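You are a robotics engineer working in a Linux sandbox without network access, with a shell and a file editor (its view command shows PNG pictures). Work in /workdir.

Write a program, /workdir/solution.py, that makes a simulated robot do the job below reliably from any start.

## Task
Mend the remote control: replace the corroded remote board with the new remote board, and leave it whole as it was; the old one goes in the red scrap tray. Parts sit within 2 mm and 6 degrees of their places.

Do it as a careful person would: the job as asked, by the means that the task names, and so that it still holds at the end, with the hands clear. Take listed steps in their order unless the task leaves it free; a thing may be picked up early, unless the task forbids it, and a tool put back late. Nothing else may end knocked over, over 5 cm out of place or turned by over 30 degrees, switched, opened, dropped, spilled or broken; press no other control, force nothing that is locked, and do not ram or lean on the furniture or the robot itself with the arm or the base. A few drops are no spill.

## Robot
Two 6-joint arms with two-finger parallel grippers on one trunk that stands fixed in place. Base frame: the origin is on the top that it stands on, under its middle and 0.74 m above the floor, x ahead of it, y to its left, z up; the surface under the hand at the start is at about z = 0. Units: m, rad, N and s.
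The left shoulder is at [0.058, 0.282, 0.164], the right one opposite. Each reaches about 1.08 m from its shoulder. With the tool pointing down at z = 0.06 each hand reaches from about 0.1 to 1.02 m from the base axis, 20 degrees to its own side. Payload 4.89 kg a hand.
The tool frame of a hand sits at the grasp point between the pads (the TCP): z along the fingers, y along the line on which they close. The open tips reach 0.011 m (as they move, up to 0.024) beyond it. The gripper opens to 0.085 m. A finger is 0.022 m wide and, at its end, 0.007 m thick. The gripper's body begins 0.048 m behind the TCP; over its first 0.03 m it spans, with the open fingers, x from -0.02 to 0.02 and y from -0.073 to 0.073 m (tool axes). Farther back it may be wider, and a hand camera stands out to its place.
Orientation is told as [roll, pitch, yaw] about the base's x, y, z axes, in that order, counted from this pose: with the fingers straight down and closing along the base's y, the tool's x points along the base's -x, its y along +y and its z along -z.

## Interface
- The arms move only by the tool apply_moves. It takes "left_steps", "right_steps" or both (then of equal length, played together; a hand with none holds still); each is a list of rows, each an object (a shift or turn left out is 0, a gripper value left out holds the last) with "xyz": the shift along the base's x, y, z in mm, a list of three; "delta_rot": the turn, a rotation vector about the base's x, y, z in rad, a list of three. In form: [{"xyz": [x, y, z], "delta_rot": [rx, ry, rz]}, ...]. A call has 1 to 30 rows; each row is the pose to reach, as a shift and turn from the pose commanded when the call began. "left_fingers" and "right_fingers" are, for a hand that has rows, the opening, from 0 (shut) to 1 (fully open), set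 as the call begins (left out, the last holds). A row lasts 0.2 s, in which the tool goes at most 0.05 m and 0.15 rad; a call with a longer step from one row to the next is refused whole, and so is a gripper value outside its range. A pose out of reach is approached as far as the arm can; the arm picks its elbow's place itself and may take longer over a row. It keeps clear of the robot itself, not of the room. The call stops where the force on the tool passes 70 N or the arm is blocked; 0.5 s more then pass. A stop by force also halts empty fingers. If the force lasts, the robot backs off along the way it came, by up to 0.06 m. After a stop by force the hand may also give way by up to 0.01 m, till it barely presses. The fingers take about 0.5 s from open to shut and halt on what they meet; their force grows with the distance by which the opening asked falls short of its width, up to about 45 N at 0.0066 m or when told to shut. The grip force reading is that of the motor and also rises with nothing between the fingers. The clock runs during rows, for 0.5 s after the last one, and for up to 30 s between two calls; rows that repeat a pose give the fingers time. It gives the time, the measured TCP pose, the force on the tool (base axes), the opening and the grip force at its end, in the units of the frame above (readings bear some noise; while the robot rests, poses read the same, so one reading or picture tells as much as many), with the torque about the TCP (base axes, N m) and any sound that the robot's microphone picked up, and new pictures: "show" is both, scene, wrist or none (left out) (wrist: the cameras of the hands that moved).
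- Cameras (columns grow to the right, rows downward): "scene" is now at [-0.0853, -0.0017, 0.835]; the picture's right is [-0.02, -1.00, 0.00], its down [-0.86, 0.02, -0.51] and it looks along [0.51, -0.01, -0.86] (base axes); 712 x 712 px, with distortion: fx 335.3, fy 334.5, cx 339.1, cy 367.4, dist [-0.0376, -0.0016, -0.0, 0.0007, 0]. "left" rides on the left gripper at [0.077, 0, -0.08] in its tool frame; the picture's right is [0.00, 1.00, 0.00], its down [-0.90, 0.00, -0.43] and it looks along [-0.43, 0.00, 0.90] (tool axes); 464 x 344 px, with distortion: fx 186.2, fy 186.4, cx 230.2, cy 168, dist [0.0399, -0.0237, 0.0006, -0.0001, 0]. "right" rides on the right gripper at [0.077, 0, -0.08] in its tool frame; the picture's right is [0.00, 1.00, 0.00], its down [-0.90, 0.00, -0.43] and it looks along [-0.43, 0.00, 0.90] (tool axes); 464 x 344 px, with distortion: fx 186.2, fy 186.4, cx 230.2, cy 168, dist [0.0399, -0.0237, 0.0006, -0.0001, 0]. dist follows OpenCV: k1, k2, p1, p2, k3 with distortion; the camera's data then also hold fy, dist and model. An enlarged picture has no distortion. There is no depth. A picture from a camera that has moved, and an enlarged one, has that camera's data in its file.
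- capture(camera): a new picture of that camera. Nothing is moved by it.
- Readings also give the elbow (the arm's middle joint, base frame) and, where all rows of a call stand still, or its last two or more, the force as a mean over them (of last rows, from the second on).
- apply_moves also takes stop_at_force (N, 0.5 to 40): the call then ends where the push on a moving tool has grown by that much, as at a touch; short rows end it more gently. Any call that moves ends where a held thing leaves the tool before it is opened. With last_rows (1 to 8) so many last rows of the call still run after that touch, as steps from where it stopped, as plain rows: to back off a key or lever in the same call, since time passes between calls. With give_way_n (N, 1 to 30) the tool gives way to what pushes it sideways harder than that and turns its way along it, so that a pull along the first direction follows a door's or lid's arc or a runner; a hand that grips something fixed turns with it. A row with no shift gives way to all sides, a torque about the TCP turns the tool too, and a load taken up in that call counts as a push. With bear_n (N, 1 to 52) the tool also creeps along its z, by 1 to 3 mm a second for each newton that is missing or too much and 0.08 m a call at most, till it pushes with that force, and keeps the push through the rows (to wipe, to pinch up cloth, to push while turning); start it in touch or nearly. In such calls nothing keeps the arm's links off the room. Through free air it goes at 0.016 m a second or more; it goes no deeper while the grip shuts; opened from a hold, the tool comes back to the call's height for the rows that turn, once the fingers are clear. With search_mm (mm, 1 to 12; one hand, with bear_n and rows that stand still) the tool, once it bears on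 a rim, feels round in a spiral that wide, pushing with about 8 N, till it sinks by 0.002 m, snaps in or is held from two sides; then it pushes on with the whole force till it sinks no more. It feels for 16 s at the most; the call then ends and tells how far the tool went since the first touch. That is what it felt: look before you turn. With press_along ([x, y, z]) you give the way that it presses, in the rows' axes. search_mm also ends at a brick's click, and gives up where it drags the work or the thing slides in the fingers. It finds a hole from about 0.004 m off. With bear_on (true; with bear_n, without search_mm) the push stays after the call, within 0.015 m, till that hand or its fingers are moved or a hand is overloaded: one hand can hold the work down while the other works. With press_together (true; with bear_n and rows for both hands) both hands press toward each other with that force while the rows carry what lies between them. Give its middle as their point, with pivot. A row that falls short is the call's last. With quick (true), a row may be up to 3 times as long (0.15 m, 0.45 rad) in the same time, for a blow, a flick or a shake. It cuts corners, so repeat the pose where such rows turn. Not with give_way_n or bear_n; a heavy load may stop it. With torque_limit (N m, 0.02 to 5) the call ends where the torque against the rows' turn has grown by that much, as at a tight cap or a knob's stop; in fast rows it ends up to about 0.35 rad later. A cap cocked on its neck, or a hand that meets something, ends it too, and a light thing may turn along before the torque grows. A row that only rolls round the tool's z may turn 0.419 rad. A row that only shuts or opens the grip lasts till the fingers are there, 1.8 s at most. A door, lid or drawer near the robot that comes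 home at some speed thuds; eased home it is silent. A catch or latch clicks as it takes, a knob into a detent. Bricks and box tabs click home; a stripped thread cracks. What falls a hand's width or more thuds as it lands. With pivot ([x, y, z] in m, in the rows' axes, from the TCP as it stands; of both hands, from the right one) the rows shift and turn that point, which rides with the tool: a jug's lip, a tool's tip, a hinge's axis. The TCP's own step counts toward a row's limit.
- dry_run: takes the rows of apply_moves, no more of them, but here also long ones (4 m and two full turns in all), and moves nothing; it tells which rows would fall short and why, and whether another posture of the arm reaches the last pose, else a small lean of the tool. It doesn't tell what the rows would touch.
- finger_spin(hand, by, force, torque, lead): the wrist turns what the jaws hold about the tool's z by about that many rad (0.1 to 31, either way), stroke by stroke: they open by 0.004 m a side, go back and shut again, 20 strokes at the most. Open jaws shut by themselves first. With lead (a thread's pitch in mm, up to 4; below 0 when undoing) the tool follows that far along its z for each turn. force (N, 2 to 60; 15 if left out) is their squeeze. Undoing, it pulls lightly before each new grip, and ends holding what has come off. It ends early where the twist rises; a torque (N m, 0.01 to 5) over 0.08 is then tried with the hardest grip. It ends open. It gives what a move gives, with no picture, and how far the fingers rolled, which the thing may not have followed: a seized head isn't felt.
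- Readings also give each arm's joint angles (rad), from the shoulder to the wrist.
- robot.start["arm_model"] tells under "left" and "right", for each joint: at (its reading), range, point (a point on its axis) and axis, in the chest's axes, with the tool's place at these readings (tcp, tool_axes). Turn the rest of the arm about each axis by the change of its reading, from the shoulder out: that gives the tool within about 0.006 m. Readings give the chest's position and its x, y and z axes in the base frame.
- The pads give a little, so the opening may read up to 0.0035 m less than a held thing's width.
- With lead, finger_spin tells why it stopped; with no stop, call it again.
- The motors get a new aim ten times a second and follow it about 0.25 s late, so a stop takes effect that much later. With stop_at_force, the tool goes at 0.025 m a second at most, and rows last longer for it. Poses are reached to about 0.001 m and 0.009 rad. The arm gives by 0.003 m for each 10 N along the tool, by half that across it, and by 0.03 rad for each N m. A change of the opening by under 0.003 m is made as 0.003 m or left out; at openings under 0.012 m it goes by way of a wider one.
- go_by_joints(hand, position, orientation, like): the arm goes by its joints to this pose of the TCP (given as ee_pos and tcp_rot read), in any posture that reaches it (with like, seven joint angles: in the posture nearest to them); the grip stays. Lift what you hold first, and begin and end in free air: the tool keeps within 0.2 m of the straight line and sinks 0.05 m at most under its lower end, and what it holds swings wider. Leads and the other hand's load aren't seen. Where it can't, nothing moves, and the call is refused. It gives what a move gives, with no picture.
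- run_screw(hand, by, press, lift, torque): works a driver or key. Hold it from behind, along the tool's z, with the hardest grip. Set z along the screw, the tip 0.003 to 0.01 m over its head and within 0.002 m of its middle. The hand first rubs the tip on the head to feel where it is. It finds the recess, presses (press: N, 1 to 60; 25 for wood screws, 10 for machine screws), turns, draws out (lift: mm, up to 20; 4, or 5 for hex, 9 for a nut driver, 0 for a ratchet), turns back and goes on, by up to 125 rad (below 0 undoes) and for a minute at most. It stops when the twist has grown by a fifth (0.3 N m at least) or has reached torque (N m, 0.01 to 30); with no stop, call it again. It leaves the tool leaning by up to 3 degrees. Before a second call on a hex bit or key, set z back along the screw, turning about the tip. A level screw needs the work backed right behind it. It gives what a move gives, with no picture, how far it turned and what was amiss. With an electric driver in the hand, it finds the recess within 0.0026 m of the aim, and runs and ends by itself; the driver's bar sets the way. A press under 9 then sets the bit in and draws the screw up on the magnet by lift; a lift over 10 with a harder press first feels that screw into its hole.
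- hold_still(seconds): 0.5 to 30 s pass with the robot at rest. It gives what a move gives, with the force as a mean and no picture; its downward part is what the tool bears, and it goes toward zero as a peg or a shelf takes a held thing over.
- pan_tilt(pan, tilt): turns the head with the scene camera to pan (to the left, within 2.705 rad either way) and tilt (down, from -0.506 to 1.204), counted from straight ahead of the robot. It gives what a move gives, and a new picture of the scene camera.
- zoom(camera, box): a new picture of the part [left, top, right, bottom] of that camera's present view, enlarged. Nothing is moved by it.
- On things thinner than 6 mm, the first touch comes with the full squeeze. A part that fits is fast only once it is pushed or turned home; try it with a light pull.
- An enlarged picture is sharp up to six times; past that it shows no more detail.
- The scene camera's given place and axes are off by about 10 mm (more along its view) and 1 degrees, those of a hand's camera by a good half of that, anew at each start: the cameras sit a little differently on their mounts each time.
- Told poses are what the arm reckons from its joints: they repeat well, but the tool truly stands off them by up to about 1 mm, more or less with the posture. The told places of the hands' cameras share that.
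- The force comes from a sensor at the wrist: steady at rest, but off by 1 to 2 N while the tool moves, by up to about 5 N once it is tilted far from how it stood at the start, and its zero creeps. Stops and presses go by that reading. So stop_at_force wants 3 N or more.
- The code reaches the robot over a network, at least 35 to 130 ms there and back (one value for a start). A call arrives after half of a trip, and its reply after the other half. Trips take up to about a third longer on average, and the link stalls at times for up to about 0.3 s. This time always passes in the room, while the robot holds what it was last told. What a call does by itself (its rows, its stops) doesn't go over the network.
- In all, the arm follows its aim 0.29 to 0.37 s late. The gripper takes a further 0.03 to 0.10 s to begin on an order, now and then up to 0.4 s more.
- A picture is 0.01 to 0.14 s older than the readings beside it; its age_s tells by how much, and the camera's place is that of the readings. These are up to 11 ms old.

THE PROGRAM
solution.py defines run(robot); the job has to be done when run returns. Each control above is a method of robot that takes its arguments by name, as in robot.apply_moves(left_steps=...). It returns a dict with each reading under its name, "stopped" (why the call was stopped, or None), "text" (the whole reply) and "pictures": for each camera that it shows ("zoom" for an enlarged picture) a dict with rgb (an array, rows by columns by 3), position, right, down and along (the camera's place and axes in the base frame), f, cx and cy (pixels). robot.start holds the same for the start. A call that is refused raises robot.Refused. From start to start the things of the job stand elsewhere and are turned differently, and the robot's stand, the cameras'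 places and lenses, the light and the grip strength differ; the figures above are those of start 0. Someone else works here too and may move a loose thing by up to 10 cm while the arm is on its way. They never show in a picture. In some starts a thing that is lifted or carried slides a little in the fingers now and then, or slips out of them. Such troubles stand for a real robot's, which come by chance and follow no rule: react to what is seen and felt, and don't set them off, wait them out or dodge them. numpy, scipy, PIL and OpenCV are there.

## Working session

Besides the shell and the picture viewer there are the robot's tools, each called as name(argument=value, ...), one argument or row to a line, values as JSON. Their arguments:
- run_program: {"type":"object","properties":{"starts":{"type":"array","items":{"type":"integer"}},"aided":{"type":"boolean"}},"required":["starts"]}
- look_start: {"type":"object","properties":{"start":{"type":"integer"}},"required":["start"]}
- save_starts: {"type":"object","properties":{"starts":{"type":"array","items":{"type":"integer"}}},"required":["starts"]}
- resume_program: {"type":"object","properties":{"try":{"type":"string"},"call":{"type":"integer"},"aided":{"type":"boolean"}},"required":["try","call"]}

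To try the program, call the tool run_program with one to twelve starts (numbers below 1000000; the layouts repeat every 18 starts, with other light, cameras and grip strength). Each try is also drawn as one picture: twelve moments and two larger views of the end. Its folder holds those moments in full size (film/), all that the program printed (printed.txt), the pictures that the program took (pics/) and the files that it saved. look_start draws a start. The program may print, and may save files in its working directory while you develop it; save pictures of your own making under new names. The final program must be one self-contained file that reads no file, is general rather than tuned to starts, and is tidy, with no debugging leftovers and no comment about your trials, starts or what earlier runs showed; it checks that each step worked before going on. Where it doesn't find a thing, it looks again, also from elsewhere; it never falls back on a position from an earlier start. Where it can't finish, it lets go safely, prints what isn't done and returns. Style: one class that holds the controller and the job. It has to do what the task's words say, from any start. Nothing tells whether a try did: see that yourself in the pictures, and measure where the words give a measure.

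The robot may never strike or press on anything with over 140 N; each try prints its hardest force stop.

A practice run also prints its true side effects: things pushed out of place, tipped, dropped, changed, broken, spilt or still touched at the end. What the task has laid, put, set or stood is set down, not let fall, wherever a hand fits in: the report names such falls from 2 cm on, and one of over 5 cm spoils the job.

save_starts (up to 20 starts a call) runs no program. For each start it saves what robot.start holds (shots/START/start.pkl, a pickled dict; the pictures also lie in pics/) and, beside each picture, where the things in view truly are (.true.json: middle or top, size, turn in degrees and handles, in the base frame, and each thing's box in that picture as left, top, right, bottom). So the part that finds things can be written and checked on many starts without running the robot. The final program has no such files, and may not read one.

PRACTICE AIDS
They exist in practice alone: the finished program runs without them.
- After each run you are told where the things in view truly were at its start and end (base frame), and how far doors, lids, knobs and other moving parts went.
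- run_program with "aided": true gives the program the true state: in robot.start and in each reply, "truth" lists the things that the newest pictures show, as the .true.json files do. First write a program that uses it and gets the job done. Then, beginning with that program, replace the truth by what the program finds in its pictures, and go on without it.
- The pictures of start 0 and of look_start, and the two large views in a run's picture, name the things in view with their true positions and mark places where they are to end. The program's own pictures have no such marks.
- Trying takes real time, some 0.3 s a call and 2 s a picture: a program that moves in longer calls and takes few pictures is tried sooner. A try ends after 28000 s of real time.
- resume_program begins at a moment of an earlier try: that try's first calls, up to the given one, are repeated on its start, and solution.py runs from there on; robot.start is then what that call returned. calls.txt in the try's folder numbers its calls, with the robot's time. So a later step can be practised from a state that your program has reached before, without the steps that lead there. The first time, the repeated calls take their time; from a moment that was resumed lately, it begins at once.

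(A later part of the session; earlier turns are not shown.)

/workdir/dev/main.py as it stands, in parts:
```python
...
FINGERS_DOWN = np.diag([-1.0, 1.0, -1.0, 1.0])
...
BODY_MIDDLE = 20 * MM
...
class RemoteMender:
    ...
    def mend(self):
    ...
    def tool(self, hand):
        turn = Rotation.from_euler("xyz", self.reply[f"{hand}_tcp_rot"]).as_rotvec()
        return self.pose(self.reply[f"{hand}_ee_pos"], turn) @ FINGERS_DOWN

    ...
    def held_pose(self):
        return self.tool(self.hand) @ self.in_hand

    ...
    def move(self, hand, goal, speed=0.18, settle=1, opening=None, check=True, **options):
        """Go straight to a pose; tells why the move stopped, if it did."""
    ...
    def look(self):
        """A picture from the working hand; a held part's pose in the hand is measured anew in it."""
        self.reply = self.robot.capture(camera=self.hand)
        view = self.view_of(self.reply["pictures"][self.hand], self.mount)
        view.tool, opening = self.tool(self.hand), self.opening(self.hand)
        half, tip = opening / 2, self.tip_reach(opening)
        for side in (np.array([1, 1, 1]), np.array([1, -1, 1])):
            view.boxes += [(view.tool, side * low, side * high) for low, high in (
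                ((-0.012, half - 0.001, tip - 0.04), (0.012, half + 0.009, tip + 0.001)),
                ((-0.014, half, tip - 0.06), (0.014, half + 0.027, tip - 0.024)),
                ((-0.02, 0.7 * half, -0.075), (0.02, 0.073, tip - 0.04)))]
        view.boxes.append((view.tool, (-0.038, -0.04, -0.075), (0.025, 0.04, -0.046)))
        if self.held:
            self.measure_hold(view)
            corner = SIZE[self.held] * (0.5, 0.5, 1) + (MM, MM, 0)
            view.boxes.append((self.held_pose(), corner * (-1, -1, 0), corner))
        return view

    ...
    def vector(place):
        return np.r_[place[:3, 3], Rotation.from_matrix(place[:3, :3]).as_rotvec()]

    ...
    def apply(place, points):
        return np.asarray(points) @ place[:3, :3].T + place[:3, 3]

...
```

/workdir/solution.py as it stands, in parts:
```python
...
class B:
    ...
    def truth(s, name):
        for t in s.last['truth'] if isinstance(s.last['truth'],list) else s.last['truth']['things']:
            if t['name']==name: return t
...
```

```bash
cd /workdir && cat dev/base.py dev/sheet.py dev/io_.py dev/t_scene.py; cat runs/010_start8/calls.txt | head -30; tail -30 runs/010_start8/printed.txt
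```

```text
import numpy as np, cv2, json
from scipy.spatial.transform import Rotation as Rot
R0 = np.diag([-1.0, 1.0, -1.0])
def toolR(yaw, pitch=0.0, roll=0.0):
    return Rot.from_euler('xyz', [roll, pitch, yaw]).as_matrix() @ R0
def project(pic, P):
    P = np.atleast_2d(P) - pic['position']
    x = P @ pic['right'] / (P @ pic['along']); y = P @ pic['down'] / (P @ pic['along'])
    if pic.get('dist') is not None:
        k1,k2,p1,p2,k3 = pic['dist']; r2=x*x+y*y; k=1+k1*r2+k2*r2*r2+k3*r2**3
        x,y = x*k+2*p1*x*y+p2*(r2+2*x*x), y*k+p1*(r2+2*y*y)+2*p2*x*y
    return np.c_[pic['cx']+pic['f']*x, pic['cy']+pic.get('fy',pic['f'])*y]
class B:
    def __init__(s, robot):
        s.r = robot; s.last = robot.start
        s.pos = {h: np.array(robot.start[h+'_ee_pos']) for h in ('left','right')}
        s.R = {h: Rot.from_euler('xyz', robot.start[h+'_tcp_rot']).as_matrix() @ R0 for h in ('left','right')}
    def upd(s, rep):
        s.last = rep
        return rep
    def meas(s,h):
        return np.array(s.last[h+'_ee_pos']), Rot.from_euler('xyz', s.last[h+'_tcp_rot']).as_matrix() @ R0
    def move(s, h, p=None, R=None, step=0.04, astep=0.13, fingers=None, hold=0, **kw):
        p = s.pos[h] if p is None else np.array(p,float); R = s.R[h] if R is None else R
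        d = p - s.pos[h]; rv = Rot.from_matrix(R @ s.R[h].T).as_rotvec()
        n = max(1,int(np.ceil(max(np.linalg.norm(d)/step, np.linalg.norm(rv)/astep))))
        assert n+hold<=30,n
        rows = [{'xyz': list(d*1000*min(i,n)/n), 'delta_rot': list(rv*min(i,n)/n)} for i in range(1,n+1+hold)]
        a = {h+'_steps': rows}
        if fingers is not None: a[h+'_fingers']=fingers
        rep = s.upd(s.r.apply_moves(**a, **kw))
        if rep['stopped']:
            s.pos[h], s.R[h] = s.meas(h)
        else: s.pos[h], s.R[h] = p, R
        return rep
    def truth(s, name):
        for t in s.last['truth'] if isinstance(s.last['truth'],list) else s.last['truth']['things']:
            if t['name']==name: return t
    def zoom_on(s, cam, pic, P, half):
        u,v = project(pic,P)[0]
        return s.zoom(cam,[u-half,v-half,u+half,v+half])
    def zoom(s,cam,box):
        W,H=(712,712) if cam=='scene' else (464,344)
        return s.r.zoom(camera=cam, box=[int(np.clip(x,0,m)) for x,m in zip(box,(W,H,W,H))])
def brief(r,h='right',tag=''):
    print(tag, round(r['time_s'],1), h[0], r[h+'_ee_pos'], r[h+'_tcp_rot'], 'F',r[h+'_force'],'M',r[h+'_moment'],'w', r[h+'_gripper_width'], r[h+'_grip_force'], (r['stopped'] or '')[:60], [l for l in r['text'].split('\n') if not any(l.startswith(k) for k in ('stopped','time_s','left_','right_','chest','head','right j','left j'))] or '')
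def tr(r):
    print('   ', '; '.join(f"{t['name']} {t['centre']} {t['yaw']} t{t['tilt']} {t['foot_top_z']}" for t in r['truth'] if t['name'] in ('remote body','face plate','rubber keypad','new remote board','corroded remote board')))
import sys, glob
from PIL import Image, ImageDraw
def sheet(files, out, cols=3, w=464):
    h=int(w*0.75)
    W=Image.new('RGB',(w*min(cols,len(files)),h*((len(files)+cols-1)//cols)))
    for k,f in enumerate(files):
        i=Image.open(f).convert('RGB'); s=min(w/i.width,h/i.height); i=i.resize((int(i.width*s),int(i.height*s)),Image.LANCZOS)
        ImageDraw.Draw(i).text((3,3),f.split('/')[-1],fill=(255,255,0))
        W.paste(i,((k%cols)*w,(k//cols)*h))
    W.save(out)
if __name__=='__main__':
    import os
    out='/workdir/pics/s.png'
    if os.path.exists(out): os.remove(out)
    run=glob.glob(f'/workdir/runs/{int(sys.argv[1]):03d}_*')[0]
    fs=[]
    for a in sys.argv[4:]:
        fs+=sorted(glob.glob(f'{run}/pics/{a.zfill(3) if a.isdigit() else a}*.png'))
    sheet(fs, out, int(sys.argv[2]), int(sys.argv[3]))
import json, numpy as np
from PIL import Image
def load(path):
    path=path.replace('.png','').replace('.json','')
    d=json.load(open(path+'.json'))
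    for k in ('position','right','down','along','dist'):
        if k in d: d[k]=np.array(d[k],float)
    d['rgb']=np.array(Image.open(path+'.png').convert('RGB'))
    return d
def back(pic,u,v,z):
    d=pic['along']+pic['right']*(u-pic['cx'])/pic['f']+pic['down']*(v-pic['cy'])/pic.get('fy',pic['f'])
    return pic['position']+d*(z-pic['position'][2])/d[2]
import sys,time,pickle,json; sys.path.insert(0,'/workdir/dev')
from main import *
class R: pass
for i in range(18):
    r=R(); r.start=pickle.load(open(f'/workdir/shots/{i}/start.pkl','rb')); m=RemoteMender(r)
    pic=dict(r.start['pictures']['scene'])
    v=m.view_of(pic); t=time.time()
    T={t['name']:t for t in json.load(open(f'/workdir/shots/{i}/pics/000_scene.true.json'))['things']}
    out=[]
    for n,tn in (('job board','job board'),('remote','face plate'),('new board','new remote board'),('scrap tray','scrap tray')):
        ok=m.search(n,v)
        out.append(f"{n}:"+(str(((m.places[n][:2,3]-T[tn]['centre'][:2])*1000).round()) if ok and tn in T else str(ok)))
    if 'job board' in m.places: m.find_rests(v)
    print(i,out,len(m.places),round(time.time()-t,1))
1 2.9 s apply_moves
2 6.2 s apply_moves
3 8.1 s apply_moves
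4 8.2 s zoom
5 11.9 s apply_moves
6 12.0 s zoom
7 12.1 s zoom
8 12.2 s zoom
9 12.2 s zoom
10 14.3 s apply_moves
11 14.4 s zoom
12 14.5 s zoom
13 14.6 s zoom
14 14.7 s zoom
15 18.4 s apply_moves
16 18.5 s zoom
17 24.2 s apply_moves
18 25.7 s apply_moves
19 29.0 s apply_moves
20 30.9 s apply_moves
21 32.5 s apply_moves
22 33.8 s apply_moves
23 35.1 s apply_moves
24 36.8 s apply_moves
25 39.1 s apply_moves
26 41.1 s apply_moves
27 42.4 s apply_moves
28 45.6 s apply_moves
29 46.5 s apply_moves
30 48.4 s apply_moves
 185.8 l [0.3202, -0.2039, 0.0385] [-0.001, 0.0, -1.639] F [-0.3, 0.5, 3.5] M [0.01, 0.09, 0.0] w 0.026 6.6  
      [([0.32, -0.204, 0.02], -94.0, 0, [0.015, 0.025])]
 189.2 l [0.3204, -0.204, 0.0378] [-0.001, 0.0, -1.639] F [0.8, -0.1, 1.8] M [0.0, 0.06, -0.01] w 0.0329 1.7  
      [([0.32, -0.204, 0.02], -94.0, 0, [0.015, 0.025])]
 190.6 l [0.3198, -0.2035, 0.0752] [-0.001, 0.0, -1.639] F [0.3, 0.0, 0.0] M [-0.01, 0.04, -0.02] w 0.0329 1.6  
      [([0.32, -0.203, 0.057], -94.0, 0, [0.052, 0.062])]
 193.9 l [0.2585, 0.008, 0.0602] [0.002, 0.005, -1.574] F [0.0, 0.4, 0.3] M [-0.06, 0.02, 0.0] w 0.0329 1.4  
      [([0.258, 0.008, 0.042], -90.0, 0, [0.037, 0.047])]
keys down 199.5 l [0.2592, 0.0079, 0.0497] [0.002, 0.005, -1.574] F [0.6, 0.2, 1.5] M [-0.03, 0.09, 0.0] w 0.0329 2.1 stopped in row 25 (left hand): the force on the tool changed 
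      [([0.259, 0.008, 0.032], -90.0, 0, [0.026, 0.037])]
      [([0.259, 0.008, 0.032], -90.0, 0, [0.027, 0.037])]
 205.7 l [0.2441, -0.1975, 0.0321] [-0.004, 0.0, -1.637] F [0.2, 0.2, 0.8] M [-0.03, 0.05, 0.02] w 0.0616 0.0  
 207.4 l [0.2441, -0.1975, 0.0323] [-0.004, 0.0, -1.637] F [0.5, 0.3, 0.4] M [-0.05, 0.08, 0.01] w 0.0499 39.8  
      [([0.244, -0.198, 0.055], -94.0, 0, [0.049, 0.061])]
      [([0.258, 0.008, 0.046], -90.0, 0, [0.04, 0.052])]
face down 217.5 l [0.2589, 0.0085, 0.0471] [-0.004, -0.002, -1.573] F [0.2, 0.1, 1.4] M [0.01, 0.02, 0.01] w 0.0499 39.3 stopped in row 21 (left hand): the force on the tool changed 
      [([0.259, 0.008, 0.027], -90.0, 0, [0.021, 0.033])]
2 218.6 l [0.259, 0.0084, 0.0468] [-0.002, 0.0, -1.571] F [0.3, 1.0, 5.4] M [0.06, 0.09, 0.02] w 0.0499 39.7  
4 219.7 l [0.2592, 0.0083, 0.0467] [-0.002, 0.0, -1.573] F [-1.3, 2.4, 11.3] M [0.09, 0.06, 0.02] w 0.0499 39.3  
6 220.8 l [0.2593, 0.0083, 0.0466] [-0.002, 0.0, -1.573] F [-1.4, 2.7, 14.5] M [0.13, 0.14, 0.01] w 0.0499 39.5  
8 221.9 l [0.2593, 0.0083, 0.0462] [-0.002, -0.002, -1.573] F [-2.4, 4.0, 19.7] M [0.12, 0.16, 0.02] w 0.0499 39.8  
10 223.0 l [0.2591, 0.0087, 0.0456] [-0.004, -0.003, -1.573] F [-4.3, 6.4, 24.7] M [0.02, 0.22, 0.01] w 0.0499 39.6  ['heard: snap']
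12 224.1 l [0.2593, 0.0086, 0.0446] [-0.004, -0.003, -1.573] F [-4.5, 6.2, 27.9] M [0.01, 0.22, -0.01] w 0.0499 40.5  
14 225.2 l [0.2593, 0.0081, 0.0436] [-0.004, -0.003, -1.573] F [-5.3, 5.8, 31.1] M [0.05, 0.18, -0.01] w 0.0499 40.7  
      [([0.259, 0.009, 0.028], -90.0, 0, [0.022, 0.034])]
 228.4 l [0.2595, 0.0093, 0.0522] [-0.004, -0.002, -1.573] F [0.1, 0.4, -0.9] M [-0.02, 0.04, -0.01] w 0.0499 39.7  
      [([0.259, 0.009, 0.034], -90.0, 0, [0.028, 0.04])]
      [([0.259, -0.011, 0.029], -90.0, 0, [0.015, 0.042])]
 230.9 l [0.2594, 0.0093, 0.0438] [-0.004, -0.002, -1.573] F [0.3, 0.5, -0.9] M [-0.05, 0.07, 0.01] w 0.0499 39.4  
      [([0.259, 0.009, 0.026], -90.0, 0, [0.02, 0.032])]
```

```bash
cd /workdir && sed -n 586,600p dev/main.py; cat > dev/dbg.py <<'EOF'


# ======================= debug wrapper =======================
TN = {"remote": "remote body", "body": "remote body", "face plate": "face plate", "keypad": "rubber keypad",
      "old board": "corroded remote board", "new board": "new remote board", "scrap tray": "scrap tray", "job board": "job board"}


class Spy:
    def __init__(self, robot):
        self._r = robot
        self.start = robot.start
        self.Refused = robot.Refused
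        self.n = 0
        self.truth = {t["name"]: t for t in robot.start.get("truth", [])}
        self.tt = {k: 0 for k in self.truth}

    def __getattr__(self, name):
        f = getattr(self._r, name)

        def call(**kw):
            rep = f(**kw)
            self.n += 1
            for t in rep.get("truth", None) or []:
                self.truth[t["name"]] = t
                self.tt[t["name"]] = self.n
            extra = [l for l in rep["text"].split("\n") if l.startswith("heard") or l.startswith("stopped")]
            if name == "apply_moves":
                h = "left" if "left_steps" in kw else "right"
                opts = {k: (round(v, 3) if isinstance(v, float) else v) for k, v in kw.items() if "steps" not in k}
                print(f"  #{self.n} {rep['time_s']:.0f}s {h[0]} n{len(kw[h + '_steps'])} {rep[h + '_ee_pos']} {rep[h + '_tcp_rot']} F{rep[h + '_force']} w{rep[h + '_gripper_width']} g{rep[h + '_grip_force']} {opts or ''} {extra or ''}")
            else:
                print(f"  #{self.n} {name} {extra or ''}")
            return rep
        return call


class Dbg(RemoteMender):
    def err(self, name, place):
        t = self.robot.truth.get(TN.get(name, ""))
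        v = self.vector(place)
        txt = f"{name} at {np.round(v[:3] * 1000, 1)} yaw {np.degrees(np.arctan2(place[1, 0], place[0, 0])):.1f} tilt {np.degrees(np.arccos(min(1, place[2, 2]))):.1f}"
        if t and "centre" in t:
            c = self.apply(place, (BODY_MIDDLE if name in ("remote", "body") else 0, 0, 0))
            e = (c[:2] - t["centre"][:2]) * 1000
            dy = (np.degrees(np.arctan2(place[1, 0], place[0, 0])) - t["yaw"] + 45) % 90 - 45
            txt += f" | ERR xy {np.round(e, 1)} z {(c[2] - t['foot_top_z'][0]) * 1000:.1f} yaw {dy:.1f} (tilt {t['tilt']}, age {self.robot.n - self.robot.tt[t['name']]})"
        return txt

    def accept(self, name, found, needed):
        ok = super().accept(name, found, needed)
        qs = [round(q, 2) for _, q in found][:4]
        print(" ACCEPT" if ok else " REJECT", qs, self.err(name, self.places[name] if ok else max(found, key=lambda h: h[1])[0]) if found else name)
        return ok

    def measure_hold(self, view):
        name = self.held
        super().measure_hold(view)
        print(" HOLD", np.round(self.vector(self.in_hand @ FINGERS_DOWN) * 1000, 1), self.err(name, self.held_pose()))

    def persist(self, what, step):
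        print("=====", what)
        super().persist(what, step)
        if what.startswith("calib"):
            print(" MOUNT", np.round(self.vector(self.mount) * 1000, 1), "floor", round(self.floor * 1000, 2))
            for n, p in self.places.items():
                print("   ", self.err(n, p))


def run(robot):
    Dbg(Spy(robot)).mend()
EOF
cat dev/main.py dev/dbg.py > solution.py
```

```text
    def find_rests(self, view):
        board = self.places["job board"]
        found = self.find(self.shapes["rest"], board, view, SIZE["job board"][:2] / 2, [0], LOOSE, 1.5 * MM, 8)
        rests = []
        for place, quality in found:
            if quality > 0.7 and all(norm((place - other)[:2, 3]) > 0.04 for other in rests):
                rests.append(place)
        self.places.update({f"rest {index}": place for index, place in enumerate(rests)})

    def track(self, name, view, freedom=None):
        """Find a thing within a few centimetres of where it is thought to be."""
        if freedom is None:
            freedom = LOOSE if name in GRIP else STANDING
        guess = self.level(self.places[name])
        own = [guess[2, 3]] if name in GRIP or freedom is LOOSE else [self.floor]
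```

View /workdir/start0/pics/000_scene.png

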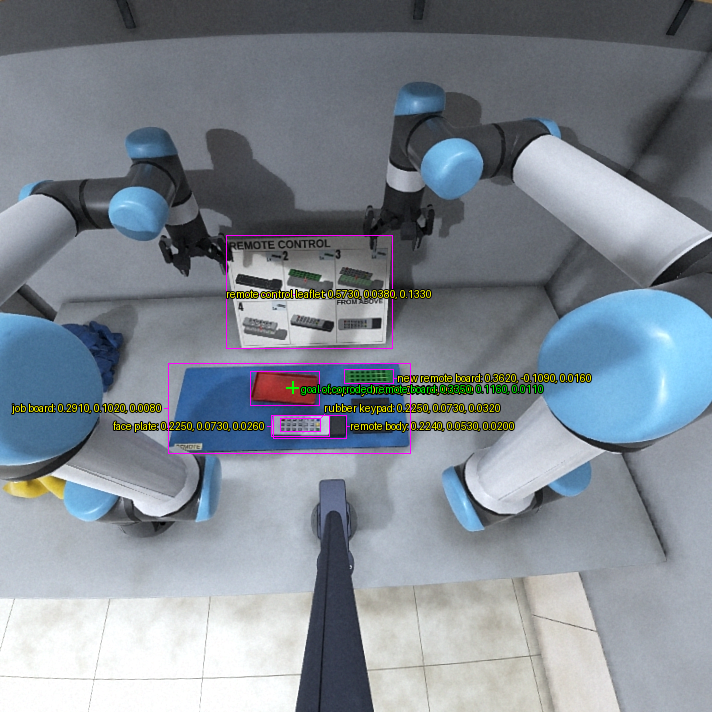

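run_program(
  starts=[1],
  aided=true,
)

```text
start 1: the program crashed; ended at 16 s after 8 calls; force stops 0; side effects: none; picture: runs/011_start1/film.png
truly, at the start (base frame, m): remote body middle [0.338, 0.059, 0.02], turned -130.0 degrees; new remote board middle [0.386, -0.205, 0.016], turned -98.0 degrees; rubber keypad middle [0.351, 0.075, 0.032], turned -130.0 degrees; face plate middle [0.351, 0.075, 0.026], turned -130.0 degrees; red scrap tray top [0.381, 0.22, 0.011], turned 82.0 degrees; remote control leaflet middle [0.625, 0.015, 0.133], turned -90.0 degrees; scrap tray middle [0.381, 0.22, 0.016], turned -98.0 degrees; job board middle [0.341, 0.014, 0.008], turned -98.0 degrees
truly, at the end (base frame, m): remote body middle [0.338, 0.059, 0.02], turned -130.0 degrees; new remote board middle [0.386, -0.205, 0.016], turned -98.0 degrees; rubber keypad middle [0.351, 0.075, 0.032], turned -130.0 degrees; face plate middle [0.351, 0.075, 0.026], turned -130.0 degrees; red scrap tray top [0.381, 0.22, 0.011], turned 82.0 degrees; job board middle [0.341, 0.014, 0.008], turned -98.0 degrees; remote control leaflet middle [0.625, 0.015, 0.133], turned -90.0 degrees; scrap tray middle [0.381, 0.22, 0.016], turned -98.0 degrees
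===== find the parts
  #1 1s l n1 [0.4817, 0.2872, 0.34] [0.0, 0.0, 0.002] F[0.1, -0.3, -1.3] w0.0852 g0.1  
  #2 3s l n5 [0.4999, 0.4197, 0.3398] [-0.002, 0.0, 0.002] F[0.2, 0.1, -0.4] w0.0852 g0.1  
  #3 4s r n2 [0.5472, -0.1209, 0.3404] [0.002, -0.002, 0.002] F[-0.6, -0.2, -1.0] w0.0852 g0.1  
  #4 6s r n9 [0.5, -0.4506, 0.3395] [0.002, -0.002, 0.002] F[-0.3, 0.1, -0.6] w0.0852 g0.1  
  #5 pan_tilt 
  #6 zoom 
 ACCEPT [np.float64(0.85), np.float64(0.68), np.float64(0.65), np.float64(0.63)] job board at [346.1  27.3  22.2] yaw 82.2 tilt 1.9 | ERR xy [ 5.1 13.3] z 22.2 yaw 0.2 (tilt 0, age 3)
 ACCEPT [np.float64(0.83), np.float64(0.18), np.float64(0.16), np.float64(0.15)] remote at [352.3  83.9  29.6] yaw -130.1 tilt 0.5 | ERR xy [1.4 9.7] z 22.5 yaw -0.1 (tilt 0, age 0)
 ACCEPT [np.float64(0.99), np.float64(0.71), np.float64(0.7), np.float64(0.61)] new board at [ 388.1 -197.1   36.6] yaw 81.7 tilt 1.1 | ERR xy [2.1 7.9] z 21.6 yaw -0.3 (tilt 0, age 0)
 ACCEPT [np.float64(1.0), np.float64(0.57), np.float64(0.53), np.float64(0.43)] scrap tray at [384.8 233.   24.6] yaw 171.8 tilt 1.7 | ERR xy [ 3.8 13. ] z 17.6 yaw -0.2 (tilt 0, age 0)
===== calibrate the hand's camera
  #7 16s l n21 [0.3844, -0.2215, 0.0861] [-0.002, -0.002, -1.712] F[0.4, 0.1, -0.7] w0.0852 g0.1 {'left_fingers': 1.0} 
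  #8 capture 
Traceback (most recent call last):
  File "solution.py", line 940, in run
    Dbg(Spy(robot)).mend()
    ~~~~~~~~~~~~~~~~~~~~^^
  File "solution.py", line 81, in mend
    self.persist(what, step)
    ~~~~~~~~~~~~^^^^^^^^^^^^
  File "solution.py", line 932, in persist
    super().persist(what, step)
    ~~~~~~~~~~~~~~~^^^^^^^^^^^^
  File "solution.py", line 93, in persist
    return step()
  File "solution.py", line 435, in calibrate
    self.locate("new board")
    ~~~~~~~~~~~^^^^^^^^^^^^^
  File "solution.py", line 537, in locate
    view = self.look()
  File "solution.py", line 492, in look
    view.tool, opening = self.tool(self.hand), self.opening(self.hand)
                         ~~~~~~~~~^^^^^^^^^^^
  File "solution.py", line 331, in tool
    turn = Rotation.from_euler("xyz", self.reply[f"{hand}_tcp_rot"]).as_rotvec()
                                      ~~~~~~~~~~^^^^^^^^^^^^^^^^^^^
KeyError: 'left_tcp_rot'
```

```bash
cd /workdir && python3 - <<'EOF'
s=open('dev/main.py').read()
s=s.replace('''        self.reply = self.robot.capture(camera=self.hand)
''','''        self.move(self.hand, self.tool(self.hand), settle=0, check=False, show="wrist")
''')
open('dev/main.py','w').write(s)
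d=open('dev/dbg.py').read()
d=d.replace("qs = [round(q, 2) for","qs = [round(float(q), 2) for")
open('dev/dbg.py','w').write(d)
EOF
cat dev/main.py dev/dbg.py > solution.py
```

```text
(no output)
```

run_program(
  starts=[1],
  aided=true,
)

```text
start 1: the program ran to its end; ended at 179 s after 108 calls; force stops 0; side effects: none; picture: runs/012_start1/film.png
truly, at the start (base frame, m): remote body middle [0.338, 0.059, 0.02], turned -130.0 degrees; new remote board middle [0.386, -0.205, 0.016], turned -98.0 degrees; rubber keypad middle [0.351, 0.075, 0.032], turned -130.0 degrees; face plate middle [0.351, 0.075, 0.026], turned -130.0 degrees; red scrap tray top [0.381, 0.22, 0.011], turned 82.0 degrees; remote control leaflet middle [0.625, 0.015, 0.133], turned -90.0 degrees; scrap tray middle [0.381, 0.22, 0.016], turned -98.0 degrees; job board middle [0.341, 0.014, 0.008], turned -98.0 degrees
truly, at the end (base frame, m): remote body middle [0.337, 0.061, 0.02], turned -130.0 degrees; new remote board middle [0.386, -0.205, 0.016], turned -98.0 degrees; rubber keypad middle [0.288, -0.229, 0.024], turned -100.0 degrees; face plate middle [0.311, -0.196, 0.013], turned -98.0 degrees; corroded remote board middle [0.35, 0.076, 0.026], turned -130.0 degrees; red scrap tray top [0.381, 0.22, 0.011], turned 82.0 degrees; blue t-shirt middle [0.503, 0.652, 0.046], its own corners (two of the hem, then the upper outer ends) [[0.461, 0.553, 0.002], [0.479, 0.585, 0.001], [0.543, 0.555, 0.03], [0.529, 0.555, 0.004]], the middle of its top edge [0.525, 0.71, 0.079], 13% lying open; scrap tray middle [0.381, 0.22, 0.016], turned -98.0 degrees
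6, -0.2547, 0.0954] [0.004, 0.002, -1.752] F[0.2, -0.8, -0.7] w0.0848 g0.1 {'show': 'wrist'} 
 REJECT [0.57, 0.16, 0.09] keypad at [ 286.5 -230.2   18.2] yaw -100.6 tilt 0.5 | ERR xy [-1.5 -1.2] z -0.8 yaw -0.6 (tilt 0, age 0)
 REJECT [0.16, 0.16, 0.16] keypad at [ 318.  -213.9   -1.5] yaw -98.1 tilt 0.2 | ERR xy [30.  15.1] z -20.5 yaw 1.9 (tilt 0, age 0)
 REJECT [0.56, 0.14, 0.13] keypad at [ 286.5 -230.2   18.1] yaw -100.6 tilt 0.5 | ERR xy [-1.5 -1.2] z -0.9 yaw -0.6 (tilt 0, age 0)
 REJECT [0.1, 0.09, 0.07] keypad at [ 272.1 -217.7   22.9] yaw -100.4 tilt 0.0 | ERR xy [-15.9  11.3] z 3.9 yaw -0.4 (tilt 0, age 0)
 REJECT [0.25, 0.18, 0.16, 0.16] keypad at [ 389.  -198.7    7.9] yaw -98.2 tilt 0.4 | ERR xy [101.   30.3] z -11.1 yaw 1.8 (tilt 0, age 0)
  #100 157s l n5 [0.2816, -0.2551, 0.2452] [0.004, 0.0, -1.752] F[0.2, -0.3, -0.4] w0.0848 g0.1  
  #101 162s l n18 [0.5002, 0.4199, 0.34] [-0.003, -0.007, -0.005] F[0.0, -0.3, -0.3] w0.0848 g0.1  
  #102 pan_tilt 
  #103 zoom 
 ACCEPT [0.56, 0.3, 0.27, 0.26] keypad at [357.5  86.7  35.2] yaw -129.4 tilt 2.3 | ERR xy [ 69.5 315.7] z 16.2 yaw -29.4 (tilt 0, age 0)
  #104 169s l n20 [0.3409, 0.068, 0.1256] [-0.004, 0.002, -2.258] F[0.7, -0.3, -0.3] w0.0848 g0.0 {'left_fingers': 1.0} 
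  #105 170s l n1 [0.3411, 0.0681, 0.1258] [-0.002, 0.002, -2.257] F[0.6, -0.2, -0.1] w0.0848 g0.0 {'show': 'wrist'} 
 REJECT [0.5, 0.38, 0.31] keypad at [348.2  75.6  24.6] yaw -130.5 tilt 0.2 | ERR xy [ 60.2 304.6] z 5.6 yaw -30.5 (tilt 0, age 0)
 REJECT [0.5, 0.5, 0.26] keypad at [348.2  75.6  24.2] yaw -130.5 tilt 0.1 | ERR xy [ 60.2 304.6] z 5.2 yaw -30.5 (tilt 0, age 0)
 REJECT [0.5, 0.5, 0.26] keypad at [348.2  75.6  24.3] yaw -130.5 tilt 0.1 | ERR xy [ 60.2 304.6] z 5.3 yaw -30.5 (tilt 0, age 0)
 REJECT [0.5, 0.26, 0.25] keypad at [348.2  75.6  24.5] yaw -130.5 tilt 0.2 | ERR xy [ 60.2 304.6] z 5.5 yaw -30.5 (tilt 0, age 0)
 ACCEPT [0.59, 0.5, 0.23, 0.22] keypad at [348.2  75.6  24.2] yaw 49.5 tilt 0.1 | ERR xy [ 60.2 304.6] z 5.2 yaw -30.5 (tilt 0, age 0)
Stopped: cannot find the keypad.
Not done: take the keypad out; put the old board in the scrap tray; fit the new board; fit the keypad; fit the face plate; snap the face plate home
  #106 173s l n5 [0.341, 0.0684, 0.2757] [-0.002, 0.002, -2.257] F[0.1, 0.1, 0.4] w0.0848 g0.0  
  #107 178s l n20 [0.5005, 0.4197, 0.3397] [0.0, 0.003, 0.0] F[0.3, -0.5, -0.1] w0.0848 g0.0  
  #108 179s r n2 [0.5006, -0.4498, 0.3397] [0.004, -0.002, -0.003] F[-0.7, 0.0, -0.1] w0.0664 g0.0
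```

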